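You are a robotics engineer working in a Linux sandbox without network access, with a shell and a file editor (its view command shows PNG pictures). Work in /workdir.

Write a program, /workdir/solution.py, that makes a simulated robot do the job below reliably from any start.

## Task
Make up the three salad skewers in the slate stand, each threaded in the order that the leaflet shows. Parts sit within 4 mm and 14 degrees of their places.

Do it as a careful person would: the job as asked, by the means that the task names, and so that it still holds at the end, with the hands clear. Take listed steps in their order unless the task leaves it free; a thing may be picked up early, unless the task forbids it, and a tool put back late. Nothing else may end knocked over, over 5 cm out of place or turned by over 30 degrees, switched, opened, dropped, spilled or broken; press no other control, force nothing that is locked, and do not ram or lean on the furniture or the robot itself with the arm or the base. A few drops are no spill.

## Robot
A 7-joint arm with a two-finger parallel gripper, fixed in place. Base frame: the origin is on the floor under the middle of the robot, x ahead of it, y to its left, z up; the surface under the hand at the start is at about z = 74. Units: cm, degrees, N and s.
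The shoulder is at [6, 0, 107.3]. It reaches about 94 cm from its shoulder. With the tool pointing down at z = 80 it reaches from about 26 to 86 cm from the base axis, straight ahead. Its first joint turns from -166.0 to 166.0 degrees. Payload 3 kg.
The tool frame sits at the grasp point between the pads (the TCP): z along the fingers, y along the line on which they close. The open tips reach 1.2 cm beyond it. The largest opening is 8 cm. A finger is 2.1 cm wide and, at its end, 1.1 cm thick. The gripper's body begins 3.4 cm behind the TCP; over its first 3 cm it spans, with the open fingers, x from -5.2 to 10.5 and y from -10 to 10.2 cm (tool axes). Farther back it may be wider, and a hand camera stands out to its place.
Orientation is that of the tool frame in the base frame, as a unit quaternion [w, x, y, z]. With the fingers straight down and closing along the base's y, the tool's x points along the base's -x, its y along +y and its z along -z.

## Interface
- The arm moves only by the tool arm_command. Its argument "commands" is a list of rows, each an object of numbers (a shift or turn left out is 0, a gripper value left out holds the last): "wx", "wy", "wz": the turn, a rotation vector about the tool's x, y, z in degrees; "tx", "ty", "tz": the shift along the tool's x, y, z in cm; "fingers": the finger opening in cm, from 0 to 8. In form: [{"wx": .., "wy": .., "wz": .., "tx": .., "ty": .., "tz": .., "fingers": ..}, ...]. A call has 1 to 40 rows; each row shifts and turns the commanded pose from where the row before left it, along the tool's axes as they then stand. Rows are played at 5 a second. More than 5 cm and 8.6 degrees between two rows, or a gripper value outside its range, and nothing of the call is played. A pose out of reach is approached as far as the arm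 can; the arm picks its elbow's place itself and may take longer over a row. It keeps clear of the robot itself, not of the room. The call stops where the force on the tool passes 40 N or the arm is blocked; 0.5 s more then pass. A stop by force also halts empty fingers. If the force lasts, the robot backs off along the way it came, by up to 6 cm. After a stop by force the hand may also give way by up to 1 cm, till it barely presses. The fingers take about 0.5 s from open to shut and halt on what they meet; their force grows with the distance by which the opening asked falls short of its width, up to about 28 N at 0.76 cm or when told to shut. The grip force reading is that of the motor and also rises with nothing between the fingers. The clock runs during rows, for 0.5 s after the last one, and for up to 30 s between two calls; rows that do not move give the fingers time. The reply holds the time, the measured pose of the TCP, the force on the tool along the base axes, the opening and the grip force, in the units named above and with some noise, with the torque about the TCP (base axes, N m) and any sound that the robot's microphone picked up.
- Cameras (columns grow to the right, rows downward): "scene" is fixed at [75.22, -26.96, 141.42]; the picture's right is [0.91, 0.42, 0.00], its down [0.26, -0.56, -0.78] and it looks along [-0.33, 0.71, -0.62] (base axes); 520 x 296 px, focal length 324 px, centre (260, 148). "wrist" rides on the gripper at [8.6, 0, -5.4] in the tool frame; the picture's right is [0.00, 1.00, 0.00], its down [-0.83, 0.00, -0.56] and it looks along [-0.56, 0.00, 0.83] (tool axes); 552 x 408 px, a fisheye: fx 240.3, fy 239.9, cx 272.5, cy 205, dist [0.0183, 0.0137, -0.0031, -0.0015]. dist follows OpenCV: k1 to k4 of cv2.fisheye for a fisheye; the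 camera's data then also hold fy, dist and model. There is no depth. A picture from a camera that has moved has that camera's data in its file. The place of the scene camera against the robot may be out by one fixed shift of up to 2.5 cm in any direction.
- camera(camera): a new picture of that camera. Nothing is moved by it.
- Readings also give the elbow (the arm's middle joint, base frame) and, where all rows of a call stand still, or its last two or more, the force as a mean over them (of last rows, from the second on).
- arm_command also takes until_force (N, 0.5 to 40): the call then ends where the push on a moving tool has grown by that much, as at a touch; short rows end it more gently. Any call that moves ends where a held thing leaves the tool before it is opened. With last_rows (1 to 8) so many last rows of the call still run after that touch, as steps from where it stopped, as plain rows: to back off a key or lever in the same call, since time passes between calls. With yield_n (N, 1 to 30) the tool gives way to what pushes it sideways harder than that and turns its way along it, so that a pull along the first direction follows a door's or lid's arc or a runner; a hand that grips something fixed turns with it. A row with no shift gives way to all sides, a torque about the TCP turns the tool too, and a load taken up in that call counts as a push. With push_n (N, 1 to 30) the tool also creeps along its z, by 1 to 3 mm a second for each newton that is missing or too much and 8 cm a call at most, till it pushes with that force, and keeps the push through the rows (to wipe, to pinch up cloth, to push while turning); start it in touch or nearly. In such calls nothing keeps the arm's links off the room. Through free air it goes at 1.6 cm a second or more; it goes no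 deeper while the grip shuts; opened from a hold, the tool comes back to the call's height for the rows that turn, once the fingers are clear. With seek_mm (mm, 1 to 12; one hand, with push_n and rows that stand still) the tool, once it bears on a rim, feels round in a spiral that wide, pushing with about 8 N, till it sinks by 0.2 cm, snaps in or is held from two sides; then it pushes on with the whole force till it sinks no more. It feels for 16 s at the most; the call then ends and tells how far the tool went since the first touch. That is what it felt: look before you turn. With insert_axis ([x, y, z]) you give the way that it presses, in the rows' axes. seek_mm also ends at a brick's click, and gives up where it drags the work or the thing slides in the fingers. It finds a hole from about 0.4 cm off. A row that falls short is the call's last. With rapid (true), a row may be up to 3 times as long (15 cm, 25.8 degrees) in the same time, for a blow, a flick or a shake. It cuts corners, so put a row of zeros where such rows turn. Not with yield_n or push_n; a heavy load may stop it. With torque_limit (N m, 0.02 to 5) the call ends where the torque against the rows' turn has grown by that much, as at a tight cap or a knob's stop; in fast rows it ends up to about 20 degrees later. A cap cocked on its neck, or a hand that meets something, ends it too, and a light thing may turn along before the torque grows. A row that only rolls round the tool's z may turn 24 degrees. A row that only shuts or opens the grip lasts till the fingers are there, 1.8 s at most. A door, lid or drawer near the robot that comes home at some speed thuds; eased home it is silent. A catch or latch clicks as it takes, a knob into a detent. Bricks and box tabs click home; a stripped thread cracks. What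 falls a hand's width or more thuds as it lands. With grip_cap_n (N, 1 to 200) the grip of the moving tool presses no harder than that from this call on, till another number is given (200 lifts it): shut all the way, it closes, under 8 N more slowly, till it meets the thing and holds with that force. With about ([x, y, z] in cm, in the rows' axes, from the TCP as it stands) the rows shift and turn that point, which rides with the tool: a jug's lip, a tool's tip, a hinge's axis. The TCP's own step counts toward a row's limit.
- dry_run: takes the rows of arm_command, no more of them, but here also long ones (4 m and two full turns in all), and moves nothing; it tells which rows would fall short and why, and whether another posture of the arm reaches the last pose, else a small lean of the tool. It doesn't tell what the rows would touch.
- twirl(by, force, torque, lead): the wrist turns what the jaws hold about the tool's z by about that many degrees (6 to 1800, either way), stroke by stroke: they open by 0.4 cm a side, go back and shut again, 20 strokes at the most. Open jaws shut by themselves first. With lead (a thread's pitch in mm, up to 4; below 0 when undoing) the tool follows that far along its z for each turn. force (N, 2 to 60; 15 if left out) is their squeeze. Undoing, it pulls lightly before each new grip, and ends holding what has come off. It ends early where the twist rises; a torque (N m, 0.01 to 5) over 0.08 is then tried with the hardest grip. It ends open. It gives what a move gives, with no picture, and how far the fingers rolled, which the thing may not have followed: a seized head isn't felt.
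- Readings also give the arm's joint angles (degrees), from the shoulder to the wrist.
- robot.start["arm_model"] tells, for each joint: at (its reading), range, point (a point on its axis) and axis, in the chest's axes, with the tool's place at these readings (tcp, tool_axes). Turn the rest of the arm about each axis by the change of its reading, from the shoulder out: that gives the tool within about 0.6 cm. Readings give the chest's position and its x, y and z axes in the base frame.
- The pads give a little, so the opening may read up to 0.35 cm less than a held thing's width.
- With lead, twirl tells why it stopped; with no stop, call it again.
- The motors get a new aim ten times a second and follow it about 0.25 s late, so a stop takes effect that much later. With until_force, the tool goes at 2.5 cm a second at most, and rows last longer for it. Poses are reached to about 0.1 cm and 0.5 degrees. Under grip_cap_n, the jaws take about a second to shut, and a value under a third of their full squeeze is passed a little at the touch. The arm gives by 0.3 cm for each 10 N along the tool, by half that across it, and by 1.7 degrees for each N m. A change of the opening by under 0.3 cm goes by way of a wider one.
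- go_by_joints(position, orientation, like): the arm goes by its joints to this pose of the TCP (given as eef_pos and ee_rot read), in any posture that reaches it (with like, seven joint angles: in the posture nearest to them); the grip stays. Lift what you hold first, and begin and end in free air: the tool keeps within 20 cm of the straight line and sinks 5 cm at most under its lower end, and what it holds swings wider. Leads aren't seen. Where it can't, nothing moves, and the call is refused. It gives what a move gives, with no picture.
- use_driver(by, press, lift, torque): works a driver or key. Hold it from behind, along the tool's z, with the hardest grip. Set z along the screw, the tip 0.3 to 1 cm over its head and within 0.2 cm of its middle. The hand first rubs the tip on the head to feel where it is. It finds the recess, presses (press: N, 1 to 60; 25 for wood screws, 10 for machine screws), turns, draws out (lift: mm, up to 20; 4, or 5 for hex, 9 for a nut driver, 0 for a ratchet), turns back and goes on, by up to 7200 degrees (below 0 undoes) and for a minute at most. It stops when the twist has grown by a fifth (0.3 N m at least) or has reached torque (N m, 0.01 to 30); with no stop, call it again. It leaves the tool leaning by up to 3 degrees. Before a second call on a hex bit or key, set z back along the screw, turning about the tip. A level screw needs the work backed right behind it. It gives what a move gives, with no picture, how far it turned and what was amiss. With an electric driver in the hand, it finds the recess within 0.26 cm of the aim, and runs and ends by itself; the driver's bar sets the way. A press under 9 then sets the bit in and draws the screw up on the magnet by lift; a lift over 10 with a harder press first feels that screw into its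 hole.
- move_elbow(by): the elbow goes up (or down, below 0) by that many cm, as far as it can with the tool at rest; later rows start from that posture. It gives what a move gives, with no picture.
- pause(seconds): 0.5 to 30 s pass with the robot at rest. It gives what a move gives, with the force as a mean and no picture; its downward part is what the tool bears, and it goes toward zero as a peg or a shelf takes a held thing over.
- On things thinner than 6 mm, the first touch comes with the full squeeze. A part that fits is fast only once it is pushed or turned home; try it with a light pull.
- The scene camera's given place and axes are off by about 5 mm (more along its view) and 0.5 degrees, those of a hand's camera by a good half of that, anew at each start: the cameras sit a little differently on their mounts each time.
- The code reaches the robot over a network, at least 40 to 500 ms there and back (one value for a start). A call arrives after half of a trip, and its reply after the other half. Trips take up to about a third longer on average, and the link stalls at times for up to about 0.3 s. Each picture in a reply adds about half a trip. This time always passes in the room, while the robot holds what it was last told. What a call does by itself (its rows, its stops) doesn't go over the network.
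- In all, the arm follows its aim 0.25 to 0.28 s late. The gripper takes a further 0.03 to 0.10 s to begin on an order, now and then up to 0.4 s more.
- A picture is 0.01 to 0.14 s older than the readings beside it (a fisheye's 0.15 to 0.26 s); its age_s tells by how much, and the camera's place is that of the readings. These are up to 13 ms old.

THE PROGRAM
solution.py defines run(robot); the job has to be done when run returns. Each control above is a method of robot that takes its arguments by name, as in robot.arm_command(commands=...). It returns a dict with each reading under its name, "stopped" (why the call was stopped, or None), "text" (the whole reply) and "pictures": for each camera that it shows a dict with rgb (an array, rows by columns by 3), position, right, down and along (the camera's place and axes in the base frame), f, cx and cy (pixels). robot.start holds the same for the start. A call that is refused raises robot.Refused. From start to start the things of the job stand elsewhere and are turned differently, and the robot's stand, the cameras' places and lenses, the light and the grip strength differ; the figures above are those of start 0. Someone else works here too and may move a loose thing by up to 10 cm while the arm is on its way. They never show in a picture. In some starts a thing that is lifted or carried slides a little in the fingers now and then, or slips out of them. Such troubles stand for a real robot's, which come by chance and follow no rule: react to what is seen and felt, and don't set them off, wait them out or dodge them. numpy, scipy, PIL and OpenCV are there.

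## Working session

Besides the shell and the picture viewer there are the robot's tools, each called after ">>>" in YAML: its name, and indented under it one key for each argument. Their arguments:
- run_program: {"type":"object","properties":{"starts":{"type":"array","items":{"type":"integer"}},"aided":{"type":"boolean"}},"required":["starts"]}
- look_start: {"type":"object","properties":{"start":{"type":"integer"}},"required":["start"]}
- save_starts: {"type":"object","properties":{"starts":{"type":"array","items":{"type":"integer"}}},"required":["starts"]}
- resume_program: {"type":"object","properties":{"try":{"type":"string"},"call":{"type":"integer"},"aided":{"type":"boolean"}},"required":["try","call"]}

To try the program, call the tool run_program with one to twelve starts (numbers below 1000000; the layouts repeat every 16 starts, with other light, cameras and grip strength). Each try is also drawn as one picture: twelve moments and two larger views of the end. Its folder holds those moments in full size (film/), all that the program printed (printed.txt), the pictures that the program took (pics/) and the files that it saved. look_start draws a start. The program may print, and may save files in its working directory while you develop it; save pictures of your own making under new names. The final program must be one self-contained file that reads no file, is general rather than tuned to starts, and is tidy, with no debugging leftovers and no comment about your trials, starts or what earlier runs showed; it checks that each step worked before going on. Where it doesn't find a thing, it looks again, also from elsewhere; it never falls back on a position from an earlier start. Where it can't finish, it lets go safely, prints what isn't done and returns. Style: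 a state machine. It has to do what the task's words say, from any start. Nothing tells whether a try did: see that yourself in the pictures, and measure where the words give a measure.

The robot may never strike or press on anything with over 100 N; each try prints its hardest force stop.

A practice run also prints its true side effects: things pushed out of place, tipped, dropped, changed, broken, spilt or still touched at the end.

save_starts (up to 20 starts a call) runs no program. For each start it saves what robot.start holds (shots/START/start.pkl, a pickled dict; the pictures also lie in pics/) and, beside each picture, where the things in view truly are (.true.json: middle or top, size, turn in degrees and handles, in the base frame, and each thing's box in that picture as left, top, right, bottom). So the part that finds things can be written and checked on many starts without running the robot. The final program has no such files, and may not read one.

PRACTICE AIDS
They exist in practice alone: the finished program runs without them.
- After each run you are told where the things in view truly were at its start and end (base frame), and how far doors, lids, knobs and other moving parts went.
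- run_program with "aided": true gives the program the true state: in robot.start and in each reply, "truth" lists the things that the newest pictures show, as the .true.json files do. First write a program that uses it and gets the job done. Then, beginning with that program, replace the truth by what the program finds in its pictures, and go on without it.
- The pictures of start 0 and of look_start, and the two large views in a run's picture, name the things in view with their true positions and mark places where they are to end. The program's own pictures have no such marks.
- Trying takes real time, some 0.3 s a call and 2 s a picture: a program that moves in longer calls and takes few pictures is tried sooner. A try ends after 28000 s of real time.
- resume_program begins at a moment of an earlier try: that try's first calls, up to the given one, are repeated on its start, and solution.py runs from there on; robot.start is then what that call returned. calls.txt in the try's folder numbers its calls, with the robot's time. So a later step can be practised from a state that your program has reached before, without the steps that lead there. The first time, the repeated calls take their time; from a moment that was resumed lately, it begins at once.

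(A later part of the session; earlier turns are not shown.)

```bash
cd /workdir && cat src/g_job.py
```

```text
# ---------------------------------------------------------------- the job

FOOD_GRIP = 10                      # N
TOUCH = 2.5                         # N
EMPTY_GAP = 0.08                    # fingers that shut further hold nothing
MOST_LEAN = 0.25                    # of a finished skewer's top piece from its socket
MOST_TROUBLES = 10                  # on the way to one skewer or piece
MOST_STATES = 400
STAND_LOOKS = ((-80, 0, 25.5), (-40, -30, 25), (0, -25, 25), (70, -10, 25), (130, 0, 25.5))    # yaw, pitch, distance
SURVEY_LOOKS = ((-19, 0, 97, 70, 0), (-22, 4, 97, 0, 0), (-14, -3, 97, 0, 0), (0, 8, 100, 0, -10),
                (16, -2, 100, 0, 0), (18, 12, 100, 0, -10), (34, 10, 100, 0, -10), (34, -4, 100, 0, 0),
                (46, 4, 100, 0, -10))                           # along and across the stand, z, yaw, pitch
WORK_MIDDLE, WORK_HALF = (15, 13), (50, 29)                     # along and across the stand
SEARCH_COLUMNS, SEARCH_ROWS = range(-28, 57, 12), range(-11, 26, 12)
SOCKET_SEARCH = ((0, 0, 0), (0.15, 0, 0), (-0.15, 0, 0), (0, 0.14, 0), (0, -0.14, 0), (0.15, 0.14, 0),
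                 (0.15, -0.14, 0), (-0.15, 0.14, 0), (-0.15, -0.14, 0), (0.3, 0, 0), (-0.3, 0, 0), (0, 0, 10),
                 (0, 0, -10), (0, 0, 20), (0, 0, -20), (0.45, 0, 0), (-0.45, 0, 0))
BORE_SEARCH = ((0, 0, 0), (0.17, 0, 0), (-0.17, 0, 0), (0, 0.15, 0), (0, -0.15, 0), (0.34, 0, 0),
               (-0.34, 0, 0))                                   # both: shift ahead, shift to the left, twist
ROD_IN_VIEW = np.array([1.5, 0.0, 4.5])                         # a tip's place in the tool frame for a look


class Job:
    """A state machine: each state is a method that gives the next state, or raises Trouble."""

    def __init__(self, robot):
        self.robot = robot
        self.arm = Arm(robot)
        self.scene = Scene()
        self.socket = 0             # that is worked on
        self.target = None          # the piece that is worked on
        self.held = None            # a piece or a skewer, in the tool frame
        self.put_pitch = 0.0        # at which the held piece can be set down
        self.slot = None            # of the holder, from which the held skewer came
        self.searched = False       # closely, since the last survey
        self.troubles = 0

    def run(self):
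        state = self.find_stand
        for _ in range(MOST_STATES):
            try:
                state = state()
            except (Trouble, self.robot.Refused) as trouble:
                print(f"{state.__name__}: {trouble}")
                self.troubles += 1
                state = self.recover
            if state is None or self.troubles > MOST_TROUBLES + (3 if self.held else 0):
                break
        self.finish()

    # ------------------------------------------------------------ moving and looking

    def go(self, goals, above=0.0, openings=None):
        """Go to the first of these poses that the arm can reach, or stop above it; gives its index."""
        arm = self.arm
        arm.raise_elbow()
        for index, goal in enumerate(goals):
            opening = None if openings is None else openings[index]
            load = finger_points(arm.gap, opening or arm.gap)
            if self.held:
                load = np.vstack([load, self.held.balls()])
            way = route(arm.pose, raised(goal, above), self.scene.solids(), load)
            if way and arm.can_follow(way + [goal]):
                arm.follow(way, opening=opening)
                return index
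        raise Trouble("no free way for the arm")

    def look_from(self, goals):
        self.go(goals, openings=None if self.held else [8.0] * len(goals))
        return self.arm.look()

    def free_poses(self, poses, extra_cost=0.0):
        return poses[ranked(poses, strain(poses, self.arm.pose, self.scene.solids()) + extra_cost)]

    def rod_views(self, skewer, row_yaw, pitches, variation):
        """Two views of a standing skewer: first slantwise, then square to its row."""
        for sides in (np.array([35, 145, 215, 325]) + variation, np.array([90, 270])):
            yaw, pitch = combinations(row_yaw + sides, np.array(pitches, float))
            wanted = pose_with(ROD_IN_VIEW, skewer.tip, yaw, pitch)
            poses = within_reach(wanted)
            cost = np.abs(pitch) / 15 + norm(poses - wanted) + np.abs(wrap(yaw - azimuth(poses))) / 100
            yield self.look_from(self.free_poses(poses, cost))

    def look_at_rod(self, skewer, row_yaw, stack=(), pitches=(0, -15, 15)):
        """Measure a standing skewer with a stack of pieces on it; gives it, or None, and the last view."""
        bare_from = HANDLE_LENGTH + 0.4 + sum(piece.kind.height for piece in stack)
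        stacked = [piece.solid() for pieces in self.scene.stacks for piece in pieces]
        for variation in (0, -25):
            views, screens = [], []
            for view in self.rod_views(skewer, row_yaw, pitches, variation):
                views.append(view)
                screens.append(stacked + ([self.arm.in_world(self.held).solid()] if self.held else []))
            measured = measure_skewer(views, skewer, bare_from, screens) or skewer_through(views, skewer, stack)
            if measured:
                break
        return measured, views[-1]

    def lower(self, depth, step):
        """Go down till the hand rests on something; gives how far it went."""
        start = self.arm.position[2]
        for _ in range(5):
            z = self.arm.position[2]
            rest = z - (start - depth)
            if rest < 0.2 or not self.arm.shift(-rest * UP, step, until_force=TOUCH) or z - self.arm.position[2] < 0.12:
                break
        return start - self.arm.position[2]

    def lower_to(self, goal, step):
        """Go down to a pose from above it; gives how far short of it the hand stays."""
        self.arm.trim(at_height(goal, self.arm.position[2]), within=0.08)
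        depth = self.arm.position[2] - goal[2]
        return depth - self.lower(depth, step)

    def feel_in(self, point, target, pitch, hops, hover, depth, enough):
        """Lower a point of the held thing onto a target, hop by hop, till it sinks in; tells whether it did."""
        yaw = self.arm.pose[3]
        for ahead, left, twist in hops:
            aim = target + hover * UP + ahead * heading(yaw) + left * heading(yaw + 90)
            self.arm.follow([pose_with(point, aim, yaw + twist, pitch)], step=1.0)
            self.arm.trim(aim, point)
            sunk = self.lower(hover + depth, 0.17) - hover
            LOG("feel", float(ahead), float(left), float(twist), sunk, depth)
            if sunk > enough:
                self.arm.trim(at_height(aim, self.arm.place(point)[2]), point, within=0.1)
                return True
            self.lift(sunk + hover)
            if sunk < -0.7:
                raise Trouble("the held thing touches too early")
        return False

    def hover_skewer(self, slot):
        """Bring the held skewer upright over a slot, with its handle along it; gives the hand's pitch."""
        pitch = upright_pitch(self.held.axes[:, 2])
        yaws = slot.yaw - bearing(tool_axes(0.0, pitch) @ self.held.axes[:, 0]) + np.array([0, 180])
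        if self.troubles:
            self.go(self.free_poses(pose_with(self.held.foot, slot.point(0, 2), yaws, pitch)), above=6.0)
            self.feel_slide(slot.top[2])
        self.go(self.free_poses(pose_with(self.held.foot, slot.top, yaws, pitch)), above=6.0)
        return pitch

    def feel_slide(self, level):
        """Touch down on a level surface to learn how far the skewer has slid in the fingers."""
        sunk = self.lower(self.arm.place(self.held.foot)[2] - level + 1.0, 0.17)
        slide = self.arm.place(self.held.foot)[2] - level
        LOG("slide", float(slide))
        self.held = replace(self.held, middle=self.held.middle - slide * self.held.axes[:, 2])
        self.lift(sunk)

    def stick_in(self, slot, pitch):
        if not self.feel_in(self.held.foot, slot.top, pitch, SOCKET_SEARCH, 3.0, slot.top[2] - FOOT_Z, enough=1.1):
            raise Trouble("the handle doesn't find its slot")
        self.let_go(2.5, 5.0)

    def lift(self, height):
        self.arm.follow([raised(self.arm.pose, height)], step=1.5)

    def let_go(self, opening, height):
        self.arm.grip(opening, FOOD_GRIP)
        self.held = None
        self.lift(height)

    # ------------------------------------------------------------ states: finding the things

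    def wide_views(self):
        yield self.arm.look()
        yield View(self.robot.camera(camera="scene")["pictures"]["scene"])
        for yaw in (45, 70, 20, 95, -5, -30, -55, -80):
            yield self.look_from([pose(at_height(45 * heading(yaw), CLEAR_Z), yaw)])

    def find_stand(self):
        z = COUNTER_Z + PLATE_HEIGHT
        stand = next(filter(None, (find_stand(view, z) for view in self.wide_views())), None)
        if not stand:
            raise Trouble("the stand doesn't show")
        front = stand.yaw + 90 + 5 * self.troubles
        views = [self.look_from([looking_at(stand.top, front, 0, 30)])]
        stand = find_stand(views[0], z) or stand
        for yaw, pitch, distance in STAND_LOOKS:
            views.append(self.look_from([looking_at(stand.top, front + yaw, pitch, distance)]))
        result = calibrate(views, stand)
        if not result:
            raise Trouble("the stand's sockets don't show plainly")
        self.arm.mount, self.scene.stand = result
        return self.survey

    def survey(self):
        scene, stand = self.scene, self.scene.stand
        front = stand.yaw + 90 + 5 * self.troubles
        views = [self.look_from([within_reach(unwound(pose(at_height(stand.point(u, v), z), front + yaw, pitch)))])
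                 for u, v, z, yaw, pitch in SURVEY_LOOKS]
        if None in scene.planted:
            scene.holder = find_block(views[:4], stand.point(-23, 5), stand.yaw + 90, (14, 14, 90), HOLDER_SIZE)
            scene.spare = [Skewer.standing(scene.holder.point(k * HOLDER_PITCH), scene.holder.along)
                           for k in (-1, 0, 1) if scene.holder]
        scene.leaflet = find_leaflet(views[1:2] + views[3:6], stand.point(9, 29), stand.yaw) or scene.leaflet
        scene.board = find_block(views[2:], stand.point(33, 4), stand.yaw, (13, 13, 30), BOARD_SIZE) or scene.board
        if not scene.is_mapped():
            raise Trouble("the holder, the leaflet or the board doesn't show")
        scene.loose, self.searched = scene.spot(views, stand.point(*WORK_MIDDLE), WORK_HALF), False
        LOG("survey", [(piece.name[:3], round(float(piece.doubt), 2)) for piece in scene.loose])
        return self.choose

    def close_survey(self):
        """Views from low over all of the counter that the arm can reach."""
        scene, views = self.scene, []
        for row, v in enumerate(SEARCH_ROWS):
            for u in SEARCH_COLUMNS[::(-1) ** row]:
                place = scene.stand.point(u + self.troubles, v)
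                place[2] = floor_height(place, scene.platforms()) + 1.0
                with contextlib.suppress(Trouble):
                    views.append(self.look_from(lookouts(scene, self.arm.pose, place, views[-1:])))
        return views

    def search(self):
        scene, lacking = self.scene, self.scene.lacking()
        seen = scene.spot(self.close_survey(), scene.stand.point(*WORK_MIDDLE), WORK_HALF, perched=True)
        LOG("search", dict(lacking), [(piece.name[:3], piece.middle, round(float(piece.doubt), 2)) for piece in seen])
        seen = [piece for piece in seen if piece.name in lacking or not is_perched(piece)]
        scene.loose = seen + [old for old in scene.likely() if all(norm(old.middle - new.middle) > 1.5 for new in seen)]
        self.searched = True
        return self.choose

    def choose(self):
        scene = self.scene
        if scene.lacking() and not self.searched:
            return self.search
        cramped = [piece for piece in scene.likely() if scene.is_cramped(piece) and not piece.tries]
        if cramped and not any(scene.planted) and self.troubles < 4:
            self.target = cramped[0]        # goes onto the board before any skewer is in the way
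            return self.find_piece
        if None in scene.planted:
            self.socket = scene.planted.index(None)
            return self.take_skewer
        heights = [len(stack) for stack in scene.stacks]
        if min(heights) < len(LAYERS):
            self.socket = heights.index(min(heights))
            name = LAYERS[min(heights)][self.socket]
            candidates = [piece for piece in scene.loose if piece.name == name]
            if not candidates:
                raise Trouble(f"no {name} is in sight")
            self.target = min(candidates, key=lambda piece: piece.doubt + 0.2 * piece.tries - 0.4 * is_perched(piece))
            return self.find_piece
        if False in scene.approved:
            self.socket = scene.approved.index(False)
            return self.inspect
        return None

    # ------------------------------------------------------------ states: a skewer

    def take_skewer(self):
        arm, scene = self.arm, self.scene
        if not scene.spare:
            raise Trouble("no skewer shows in the holder")
        guess = min(scene.spare, key=lambda skewer: norm(skewer.tip - SHOULDER))
        skewer, _ = self.look_at_rod(guess, scene.holder.yaw)
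        if not skewer:
            scene.spare.remove(guess)
            return self.take_skewer
        yaw, pitch, depth = combinations(scene.holder.yaw + ROD_FACETS, np.arange(-35, 11, 5.0), (2.6, 2.1, 1.6))
        poses = pose_with(np.zeros(3), skewer.point(SKEWER_LENGTH - depth[:, None]), yaw, pitch)
        poses = self.free_poses(poses, np.abs(pitch) / 10 - 3 * depth)
        goal = poses[self.go(poses, above=4.0, openings=[2.0] * len(poses))]
        if self.lower_to(goal, 0.5) > 0.4:
            raise Trouble("the hand met something over the holder")
        arm.trim(goal[:3])
        arm.grip(0.0)
        scene.spare.remove(guess)
        if not EMPTY_GAP < arm.gap < 0.6:
            raise Trouble("the fingers missed the skewer")
        self.held, self.slot = arm.in_hand(skewer), replace(scene.holder, top=at_height(skewer.foot, scene.holder.top[2]))
        self.lift(6.5)
        return self.plant_skewer

    def plant_skewer(self):
        arm, socket = self.arm, self.scene.socket(self.socket)
        pitch = self.hover_skewer(socket)
        view = arm.look()
        pixel = plate_pixel(view, self.scene.stand, self.socket)
        if pixel is None or norm(view.on_level(pixel, socket.top[2]) - socket.top) > 0.3:
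            raise Trouble("the socket isn't where it was")
        held = measure_held_skewer(view.relative_to(arm.position, arm.axes), self.held)
        if not held:
            raise Trouble("the held skewer doesn't show")
        LOG("skewer", self.held.foot, held.foot - self.held.foot, held.tip - self.held.tip)
        self.held = held
        self.stick_in(socket, pitch)
        return self.check_skewer

    def return_skewer(self):
        self.stick_in(self.slot, self.hover_skewer(self.slot))
        return self.survey if any(self.scene.planted) else self.find_stand

    def check_skewer(self):
        scene = self.scene
        scene.planted[self.socket] = Skewer.standing(scene.socket(self.socket).top, scene.stand.along)
        scene.planted[self.socket], _ = self.look_at_rod(scene.planted[self.socket], scene.stand.yaw)
        if not scene.planted[self.socket]:
            raise Trouble("the skewer doesn't stand in its socket")
        self.troubles = 0
        return self.choose

    # ------------------------------------------------------------ states: a piece

    def find_piece(self):
        scene, guess = self.scene, self.target
        guess.tries += 1
        views = []
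        for count in (2, 4):
            while len(views) < count:
                views.append(self.look_from(lookouts(scene, self.arm.pose, guess.middle, views)))
            seen = scene.spot(views, guess.middle, (12, 12), is_perched(guess))
            near = [piece for piece in seen if piece.name == guess.name and norm(piece.middle - guess.middle) < 2]
            piece = near and measure_upright(views, guess.name, near[0].middle)
            if piece or not near:
                break
        else:
            piece = measure_tilted(views, guess.name, near[0].middle)
        scene.note(seen, guess)
        if not near or not piece and near[0].doubt > 0.25:
            scene.loose.remove(guess)
            LOG("gone", guess.name, guess.middle, near and near[0].doubt)
            return self.choose
        if not piece:
            raise Trouble(f"can't tell how the {guess.name} lies")
        guess.middle, guess.axes, guess.doubt = scene.rested(piece), piece.axes, 0.0
        scene.make_room(guess)
        LOG("piece", guess.name, guess.middle, guess.tilt, len(views), bore_evidence(views, piece))
        return self.take_piece

    def take_piece(self):
        arm, scene, piece = self.arm, self.scene, self.target
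        options = grasps(scene, arm.pose, piece)
        grasp = options[self.go([g.pose for g in options], above=4.0, openings=[g.opening for g in options])]
        LOG("grasp", grasp.pose, grasp.opening, grasp.put_pitch)
        view = arm.look()
        if outline_match(view, piece, edge_pixels(view, piece, 0.35), within=5) < 0.4:
            raise Trouble(f"the {piece.name} has moved")
        if self.lower_to(grasp.pose, 0.4) > 0.3:
            raise Trouble(f"the fingers met something beside the {piece.name}")
        held = arm.in_hand(piece)
        arm.grip(0.0, FOOD_GRIP)
        if not (-0.5 if grasp.square else -1.4) < arm.gap - held.width(np.eye(3)[1]) < 0.3 or arm.gap < 0.8:
            arm.grip(grasp.opening, FOOD_GRIP)
            raise Trouble(f"the fingers missed the {piece.name}")
        self.held, self.put_pitch = held, grasp.put_pitch
        scene.loose.remove(piece)
        self.lift(3.0)
        return self.thread if np.isnan(grasp.put_pitch) and all(scene.planted) else self.set_down

    def set_down(self):
        arm, scene = self.arm, self.scene
        pitch = upright_pitch(self.held.bore) if np.isnan(self.put_pitch) else self.put_pitch
        poses = resting_poses(scene, arm.pose, self.held, pitch)
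        goal = poses[self.go(poses, above=3.0)]
        LOG("put", goal)
        if self.lower_to(goal, 0.25) > 1.0:
            scene.loose.append(replace(arm.in_world(self.held), middle=at_height(goal, scene.board.top[2] + 1)))
            raise Trouble("the board isn't clear there")
        self.target = arm.in_world(self.held)
        scene.loose.append(self.target)
        self.let_go(arm.gap + 1.5, 4.0)
        if self.target.tries > 6:
            raise Trouble(f"the {self.target.name} won't stand upright")
        return self.find_piece if all(scene.planted) else self.choose

    def thread(self):
        arm, scene, socket = self.arm, self.scene, self.socket
        name, height = self.held.name, self.held.kind.height
        skewer, view = self.look_at_rod(scene.planted[socket], scene.stand.yaw, scene.stacks[socket],
                                        pitches=[upright_pitch(self.held.bore)])
        held = measure_held(view.relative_to(arm.position, arm.axes), self.held)
        if not skewer or not held:
            raise Trouble(f"the rod or the held {name} doesn't show")
        LOG("rod", skewer.tip - scene.socket(socket).top, "held", self.held.middle, held.middle - self.held.middle, np.degrees(Rotation.from_matrix(held.axes @ self.held.axes.T).as_rotvec()))
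        scene.planted[socket], self.held = skewer, held
        mouth, pitch = held.middle + held.bore * height / 2, upright_pitch(held.bore)
        depth = threading_depth(scene, pose_with(mouth, skewer.tip, arm.pose[3], pitch), scene.seat(socket, name))
        if not self.feel_in(mouth, skewer.tip, pitch, BORE_SEARCH, 1.3, depth, enough=height):
            raise Trouble(f"the tip doesn't find the bore of the {name}")
        self.target = held
        self.let_go(arm.gap + 2.0, TIP_Z + 4 - arm.position[2])
        return self.check_piece

    def check_piece(self):
        scene = self.scene
        seat = scene.seat(self.socket, self.target.name)
        share = coverage(self.arm.look(), seat)
        LOG("check", share)
        if share < 0.5:
            views = self.rod_views(scene.planted[self.socket], scene.stand.yaw, (0, -15, 15), 0)
            if min([coverage(view, seat) for view in views]) < 0.4:
                raise Trouble(f"the {seat.name} isn't on its skewer")
        scene.stacks[self.socket].append(seat)
        self.troubles = 0
        return self.choose

    # ------------------------------------------------------------ states: a finished skewer

    def inspect(self):
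        """The top piece is at its height only if all below it are there, and over the socket only if the rod is upright."""
        scene, socket = self.scene, self.scene.socket(self.socket)
        top, skewer = scene.stacks[self.socket][-1], scene.planted[self.socket]
        views = list(self.rod_views(skewer, socket.yaw, (0, -15, 15), -10 * (self.troubles % 3)))
        top = measure_upright(views, top.name, top.middle, with_bore=False)
        if not top or abs(top.middle[2] - scene.stacks[self.socket][-1].middle[2]) > 0.5:
            raise Trouble("the top piece isn't at its height")
        lean = (top.middle - socket.top) @ socket.across
        LOG("inspect", top.name, float((top.middle - socket.top) @ socket.along), float(lean), float(top.middle[2] - scene.stacks[self.socket][-1].middle[2]))
        if abs(lean) > MOST_LEAN + 0.03 * self.troubles:
            self.troubles += 1
            return self.straighten
        scene.approved[self.socket] = True
        self.troubles = 0
        return self.choose

    def straighten(self):
        """Pinch the tip of a skewer that leans in its socket, so that it stands on its handle again."""
        socket = self.scene.socket(self.socket)
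        tip = at_height(socket.top, TIP_Z - 0.2)
        poses = self.free_poses(pose_with(np.zeros(3), tip, socket.yaw + ROD_FACETS, 0.0))
        goal = poses[self.go(poses, above=3.5, openings=[3.5] * len(poses))]
        if self.lower_to(goal, 0.4) > 0.4:
            raise Trouble("the hand met something over the skewer")
        self.arm.trim(goal[:3])
        self.arm.grip(0.0, FOOD_GRIP / 2)
        self.let_go(2.5, 4.0)
        return self.inspect

    # ------------------------------------------------------------ after a trouble, and the end

    def recover(self):
        arm, scene = self.arm, self.scene
        arm.play([{"tx": 0.0}] * 5)
        slipped = self.held if arm.gap < EMPTY_GAP else None
        if slipped or not self.held and arm.gap < 1:
            self.held = None
            arm.grip(2.5)
        arm.rise(TIP_Z + 4)
        arm.untwist()
        if isinstance(slipped, Piece) and all(scene.planted) and norm((arm.position - scene.planted[self.socket].tip)[:2]) < 2:
            self.target = slipped           # it may have fallen onto its skewer
            return self.check_piece
        if isinstance(self.held, Skewer):
            return self.plant_skewer if self.troubles % 2 else self.return_skewer
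        if self.held:
            return self.set_down
        if not scene.stand:
            return self.find_stand
        return self.survey if slipped or self.troubles % 2 == 0 or not scene.is_mapped() else self.choose

    def finish(self):
        with contextlib.suppress(Trouble, self.robot.Refused):
            if self.held:
                self.lower(self.arm.position[2] - COUNTER_Z, 0.5)
                self.arm.grip(min(self.arm.gap + 2.0, 8.0))
            self.arm.rise(CLEAR_Z)
        for index, side in enumerate(("left", "middle", "right")):
            missing = ["the skewer"] * (not self.scene.planted[index])
            missing += [layer[index] for layer in LAYERS[len(self.scene.stacks[index]):]]
            if missing:
                print(f"Not done: the {side} socket lacks {', '.join(missing)}.")
            elif not self.scene.approved[index]:
                print(f"Not done: the {side} skewer could not be confirmed complete and upright.")
        if all(self.scene.approved):
            print("The three skewers are made up.")


def run(robot):
    Job(robot).run()
```

```bash
cd /workdir && cat src/a_base.py src/c_survey.py
```

```text
"""Make up three salad skewers in the slate stand, in the order of the leaflet.

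Units are cm, degrees and N, in the robot's base frame.
"""
import collections
import contextlib
import copy
import functools
import itertools
from dataclasses import dataclass, field, replace

import cv2
import numpy as np
from scipy import ndimage
from scipy.optimize import least_squares
from scipy.spatial.transform import Rotation

# The leaflet: steps 3 to 7, each from the left skewer to the right one.
LAYERS = (
    ("cucumber", "carrot", "cheese"),
    ("cheese", "tomato", "olive"),
    ("tomato", "cucumber", "carrot"),
    ("carrot", "olive", "cucumber"),
    ("olive", "cheese", "tomato"),
)

COUNTER_Z = 74.0
STAND_SIZE = (24.8, 7.8, 3.2)
PLATE_SIZE = (2.8, 1.6)
PLATE_HEIGHT = 3.3
SOCKET_PITCH = 8.0
BOARD_SIZE = (29.7, 29.7, 1.2)
HOLDER_SIZE = (14.0, 6.0, 3.4)
HOLDER_PITCH = 4.5
LEAFLET_SIZE = (42.0, 30.0)
LEAFLET_LEAN = 30.0
PANEL_SIZE = (18.3, 5.8)            # the leaflet's black view from above
PANEL_PLACE = (10.0, -10.5)         # from the leaflet's middle
PANEL_Z = COUNTER_Z + 4.4
SKEWER_LENGTH = 15.0
HANDLE_LENGTH = 4.0
FOOT_Z = COUNTER_Z + 1.0            # of a skewer in the holder or in the stand
TIP_Z = FOOT_Z + SKEWER_LENGTH
ROD_RADIUS = 0.15
ROD_FACETS = 11.25 * np.array([-1, 1, 15, 17])      # from the handle's faces to the nearest flats of the 16-sided rod

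UP = np.array([0.0, 0.0, 1.0])


# ---------------------------------------------------------------- geometry

def unit(v):
    v = np.asarray(v, float)
    return v / (np.linalg.norm(v, axis=-1, keepdims=True) + 1e-12)


def norm(v):
    return np.linalg.norm(v, axis=-1)


def heading(degrees):
    a = np.radians(degrees)
    return np.stack([np.cos(a), np.sin(a), np.zeros_like(a)], -1)


def bearing(v):
    return float(np.degrees(np.arctan2(v[1], v[0])))


def wrap(angle, period=360.0):
    return (angle + period / 2) % period - period / 2


def turn(rotation_vector_degrees):
    return Rotation.from_rotvec(np.radians(rotation_vector_degrees)).as_matrix()


def moved(thing, origin, axes):
    """A thing that is given in a frame with this origin and these axes, in the outer frame."""
    return replace(thing, middle=origin + axes @ thing.middle, axes=axes @ thing.axes)


def at_height(point, z):
    return np.array([point[0], point[1], z], float)


def ramp(x, none, full):
    return np.clip((x - none) / (full - none), 0, 1)


def grid(us, vs):
    u, v = np.meshgrid(us, vs)
    return u[..., None], v[..., None]


def span(half, step):
    n = int(round(half / step))
    return np.arange(-n, n + 1) * step


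def combinations(*values):
    """One array for each list of values; together they run through all combinations."""
    return [a.ravel() for a in np.meshgrid(*values, indexing="ij")]


def best_on_grid(score, guess, halves, steps, rivals=8):
    """The values with the highest score(values, fineness): a coarse grid, then finer ones around its peaks."""
    def scores_around(middle, halves, fineness):
        tries = middle + np.stack(combinations(*map(span, halves, steps * fineness)), -1)
        parts = np.array_split(tries, len(tries) // 2000 + 1)
        return tries, np.concatenate([score(part, fineness) for part in parts])

    steps = np.array(steps, float)
    coarse, heights = scores_around(np.array(guess, float), halves, 1.0)
    results = []
    for _ in range(rivals):
        best = coarse[heights.argmax()]
        heights[(np.abs(coarse - best) < 2.5 * steps).all(1)] = -np.inf
        for fineness in (1 / 3, 1 / 9):
            tries, scores = scores_around(best, 3 * fineness * steps, fineness)
            best = tries[scores.argmax()]
        results.append((best, scores.max()))
    return max(results, key=lambda result: result[1])


@dataclass
class Solid:
    """A box that is in the way of the hand or of the eye."""
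    middle: np.ndarray
    axes: np.ndarray
    half: np.ndarray

    def distance(self, points):
        q = np.abs((points - self.middle) @ self.axes) - self.half
        return norm(np.maximum(q, 0)) + np.minimum(q.max(-1), 0)

    def hides(self, points, eye):
        start = (eye - self.middle) @ self.axes
        way = (points - eye) @ self.axes + 1e-9
        a, b = (-self.half - start) / way, (self.half - start) / way
        enter, leave = np.minimum(a, b).max(-1), np.maximum(a, b).min(-1)
        return (enter < leave) & (enter < 1) & (leave > 0)


@dataclass
class Block:
    """An upright box, given by the middle of its top face."""
    top: np.ndarray
    yaw: float
    size: tuple

    @property
    def along(self):
        return heading(self.yaw)

    @property
    def across(self):
        return heading(self.yaw + 90)

    def point(self, u, v=0.0):
        return self.top + u * self.along + v * self.across

    def solid(self, margin=0.0):
        half = np.array(self.size) / 2
        return Solid(self.top - half[2] * UP, np.array([self.along, self.across, UP]).T, half + margin)

    def outside(self, points):
        """How far points lie outside its outline, seen from above; below 0 inside."""
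        d = np.asarray(points) - self.top
        u = np.abs(d @ self.along) - self.size[0] / 2
        v = np.abs(d @ self.across) - self.size[1] / 2
        return np.hypot(np.maximum(u, 0), np.maximum(v, 0)) + np.minimum(np.maximum(u, v), 0)


# ---------------------------------------------------------------- pictures

class View:
    """A picture with its camera's place; mount is the correction of that place."""

    def __init__(self, data, mount=None, gap=8.0):
        self.gap = gap
        self.raw = np.asarray(data["rgb"])[..., :3]
        self.focal = np.array([data["f"], data.get("fy", data["f"])], float)
        self.centre = np.array([data["cx"], data["cy"]], float)
        self.dist = np.array(data["dist"], float) if data.get("model") == "fisheye" else None
        u, _, vt = np.linalg.svd(np.array([data["right"], data["down"], data["along"]], float).T)
        self.given = np.array(data["position"], float), u @ vt
        self.correct(np.zeros(6) if mount is None else mount)
        self.clipped = ramp(self.raw.astype(np.float32), 240, 250)
        self.rgb = self.white_balanced()
        h, s, v = hsv(self.rgb)
        self.hsv = h - self.clipped[..., 0] * ramp(s, 0.55, 0.7) * np.clip(h - 32, 0, 15), s, v     # orange clips to yellow
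        self.tints = {}

    def correct(self, mount):
        origin, axes = self.given
        self.origin = origin + axes @ mount[:3]
        self.axes = axes @ turn(mount[3:])

    def relative_to(self, origin, axes):
        """The same picture, with the camera's place given in another frame."""
        view = copy.copy(self)
        view.origin, view.axes = (self.origin - origin) @ axes, axes.T @ self.axes
        return view

    def white_balanced(self):
        """The picture without its colour cast; a clipped channel counts as at least as bright as the others."""
        rgb = self.raw.astype(np.float32)
        pixels = rgb[::3, ::3].reshape(-1, 3)
        high, low = pixels.max(1), pixels.min(1)
        grey = pixels[(high > 70) & (high < 245) & (high - low < 0.33 * high)]
        if len(grey) >= 200:
            rgb /= np.median(grey / grey.mean(1, keepdims=True), axis=0)
        return rgb + self.clipped * (rgb.max(-1, keepdims=True) - rgb)

    def bend(self, angle):
        return 1 + np.polyval(np.r_[self.dist[::-1], 0], angle * angle)

    def project(self, points):
        q = (np.asarray(points, float) - self.origin) @ self.axes
        if self.dist is None:
            scale = 1 / np.maximum(q[..., 2], 1e-3)
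        else:
            r = np.hypot(q[..., 0], q[..., 1]) + 1e-9
            angle = np.minimum(np.arctan2(r, q[..., 2]), 1.6)
            scale = angle * self.bend(angle) / r
        return q[..., :2] * scale[..., None] * self.focal + self.centre

    def ray(self, pixels):
        xy = (np.asarray(pixels, float) - self.centre) / self.focal
        r = norm(xy) + 1e-9
        if self.dist is None:
            angle = np.arctan(r)
        else:
            angle = r
            for _ in range(6):
                angle = r / self.bend(angle)
        q = np.concatenate([xy * (np.sin(angle) / r)[..., None], np.cos(angle)[..., None]], -1)
        return q @ self.axes.T

    def on_level(self, pixels, z):
        rays = self.ray(pixels)
        return self.origin + rays * ((z - self.origin[2]) / np.minimum(rays[..., 2], -1e-3))[..., None]

    def shows_pixels(self, uv):
        """Inside the lens's circle and clear of the hand."""
        height, width = self.raw.shape[:2]
        inside = (uv[..., 0] > 1) & (uv[..., 0] < width - 2) & (uv[..., 1] > 1) & (uv[..., 1] < height - 2)
        if self.dist is None:
            return inside
        x, y = np.moveaxis((uv - self.centre) / self.focal, -1, 0)
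        return inside & (x * x + y * y < 1.22) & (y < 0.55) & ((y < 0.23) | (np.abs(x) < 0.042 * self.gap))

    def shows(self, points):
        return self.shows_pixels(self.project(points))

    def sample(self, points, image=None, smooth=False):
        return read_pixels(self.rgb if image is None else image, self.project(points), smooth)

    def tint(self, name):
        if name not in self.tints:
            self.tints[name] = KINDS[name].tint(self).astype(np.float32)
        return self.tints[name]


def read_pixels(image, pixels, smooth=False):
    flat = pixels.reshape(-1, 2).astype(np.float32)
    padded = np.concatenate([flat, np.zeros((-len(flat) % 512, 2), np.float32)]).reshape(-1, 512, 2)
    values = cv2.remap(image, padded, None, cv2.INTER_CUBIC if smooth else cv2.INTER_LINEAR)
    return values.reshape((-1,) + image.shape[2:])[:len(flat)].reshape(pixels.shape[:-1] + image.shape[2:])


def hsv(rgb):
    """Hue in degrees from -60 to 300, saturation from 0 to 1, and value."""
    flat = np.maximum(np.asarray(rgb, np.float32), 0).reshape(-1, 1, 3)
    h, s, v = np.moveaxis(cv2.cvtColor(flat, cv2.COLOR_RGB2HSV).reshape(np.shape(rgb)), -1, 0)
    return np.where(h > 300, h - 360, h), s, v


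def blobs(mask, least=1):
    """The pixels (column, row) of each connected patch of a mask."""
    labels, _ = ndimage.label(mask)
    found = []
    for k, box in enumerate(ndimage.find_objects(labels), 1):
        rows, cols = np.nonzero(labels[box] == k)
        if len(rows) >= least:
            found.append(np.stack([cols + box[1].start, rows + box[0].start], 1))
    return found


# ---------------------------------------------------------------- board, holder and leaflet

def find_rectangle(views, guess, yaw, leeway, size, lean=90.0, dark=False):
    """The middle, yaw and edge contrast (0 to 1) of a light or dark rectangle at the height of guess."""
    half = np.array(size[:2]) / 2
    marks = np.linspace(-0.85, 0.85, 7)
    rim = np.array([[s, m] for s in (-1, 1) for m in marks] + [[m, s] for s in (-1, 1) for m in marks])
    outward = np.trunc(rim)
    greys = [view.rgb.mean(-1) for view in views]

    def brightness(points):
        return np.ma.array([view.sample(points, grey) for view, grey in zip(views, greys)],
                           mask=[~view.shows(points) for view in views])

    def score(poses, fineness):
        middle = np.c_[poses[:, :2], np.full(len(poses), guess[2])][:, None]
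        right = heading(poses[:, 2])[:, None]
        up = heading(poses[:, 2] + 90)[:, None] * np.sin(np.radians(lean)) + UP * np.cos(np.radians(lean))
        inner, outer = (brightness(middle + flat[:, :1] * right + flat[:, 1:] * up)
                        for flat in (rim * half + side * outward * max(0.8 * fineness, 0.2) for side in (-1, 1)))
        in_each_view = np.tanh((inner - outer) / 30).mean(0).filled(0)
        without_glare = np.tanh((inner.min(0) - outer.min(0)) / 30).filled(0)
        return (in_each_view + without_glare).mean(1) / (-2 if dark else 2)

    (x, y, yaw), contrast = best_on_grid(score, [*guess[:2], yaw], leeway, (1.0, 1.0, 55 / norm(half)))
    return np.array([x, y, guess[2]]), yaw, contrast


def find_block(views, guess, yaw, leeway, size):
    top, yaw, contrast = find_rectangle(views, at_height(guess, COUNTER_Z + size[2]), yaw, leeway, size)
    return Block(top, yaw, size) if contrast > 0.4 else None


def find_leaflet(views, guess, yaw):
    """The leaflet and the room behind it, found by its black panel."""
    panel, yaw, contrast = find_rectangle(views, at_height(guess, PANEL_Z), yaw, (13, 13, 30), PANEL_SIZE,
                                          LEAFLET_LEAN, dark=True)
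    if contrast < 0.6:
        return None
    right = heading(yaw)
    up = turn(-LEAFLET_LEAN * right) @ UP
    back = np.cross(up, right)
    middle = panel - PANEL_PLACE[0] * right - PANEL_PLACE[1] * up + 12 * back
    return Solid(middle, np.array([right, back, up]).T, np.array([LEAFLET_SIZE[0], 24, LEAFLET_SIZE[1]]) / 2)


# ---------------------------------------------------------------- pieces

@dataclass(frozen=True)
class Kind:
    shape: str
    radius: float
    height: float
    end_radius: float
    hues: tuple = None

    def tint(self, view):
        """How much each pixel has the colour of this kind, from 0 to 1."""
        h, s, v = view.hsv
        if self.hues is None:
            around = cv2.morphologyEx(v, cv2.MORPH_CLOSE, np.ones((71, 71), np.uint8))
            dark = np.maximum(ramp(v, 70, 50), ramp(v / (around + 1), 0.66, 0.5))
            green = ramp((view.rgb[..., 1] - view.rgb[..., 0]) / (v + 10), 0.02, 0.12)
            return dark * (1 - green) * ramp(s * v, 45, 30)
        low, high, pale = self.hues
        low, high = low - 12 * view.clipped[..., 1], high + 5 * view.clipped[..., 0]
        pale = pale * (1 - 0.45 * ramp(v, 190, 250))            # glare washes colours out
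        tint = ramp(np.minimum(h - low, high - h), -1.5, 1.5) * ramp(s, 0.7 * pale, 1.3 * pale) * ramp(s * v, 4, 15)
        enclosed = np.zeros(tint.shape, np.uint8)               # an overexposed top has the colour of its rim
        for pixels in blobs(tint > 0.5, 10):
            if np.ptp(pixels, axis=0).max() < 90:
                cv2.fillConvexPoly(enclosed, cv2.convexHull(pixels), 1)
        return np.maximum(tint, enclosed * view.clipped[..., 1])


KINDS = {
    "cucumber": Kind("disc", 1.7, 1.4, 1.7, (68, 150, 0.14)),
    "carrot": Kind("disc", 1.3, 1.3, 1.3, (17, 37, 0.42)),
    "cheese": Kind("cube", 1.0, 2.0, 1.0, (39, 58, 0.3)),
    "tomato": Kind("ball", 1.3, 2.3, 0.6, (-20, 16, 0.42)),
    "olive": Kind("ball", 0.95, 2.1, 0.5),
}


def floor_height(points, platforms, inset=0.0):
    """The height of the counter, or of the block that stands there."""
    return np.max([np.where(block.outside(points) < -inset, block.top[2], COUNTER_Z) for block in platforms], 0)


def spot_pieces(views, middle, yaw, half, platforms, screens):
    """Name, place and score of each piece that the views agree on, in a rectangle on the counter."""
    cell, names = 0.25, tuple(KINDS)
    u, v = grid(span(half[0], cell), span(half[1], cell))
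    ground = at_height(middle, 0) + u * heading(yaw) + v * heading(yaw + 90)
    floors = floor_height(ground, platforms)
    tints = [np.stack([view.tint(name) for name in names], -1) for view in views]
    scores = np.zeros(ground.shape[:2] + (len(names),))
    for floor in np.unique(floors):
        points, where = ground + (floor + 1.0) * UP, floors == floor
        total, count = 0.0, 0.0
        for view, tint in zip(views, tints):
            seen = view.shows(points) & (view.origin[2] - floor > 0.4 * norm(points - view.origin))
            for screen in screens:
                seen &= ~screen.hides(points, view.origin)
            total = total + seen[..., None] * view.sample(points, tint).reshape(scores.shape)
            count = count + seen[..., None]
        agreed = (total / np.maximum(count, 1)) ** 2 * (count >= min(2, len(views)))
        for k, name in enumerate(names):
            r = norm(np.dstack(grid(span(4, cell), span(4, cell)))) - KINDS[name].radius
            core, rim, around = (ring / ring.sum() for ring in (r < -0.15, (r > 0.3) & (r < 0.8), (r > 1.0) & (r < 1.8)))
            scores[where, k] = cv2.filter2D(agreed[..., k], -1, core - (rim + around) / 2)[where]
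    found = []
    while scores.max() > 0.45:
        row, col, k = np.unravel_index(scores.argmax(), scores.shape)
        found.append((names[k], ground[row, col] + (floors[row, col] + 1.0) * UP, scores[row, col, k]))
        scores[norm(ground - ground[row, col]) < KINDS[names[k]].radius + 1.0] = 0
    return found
```

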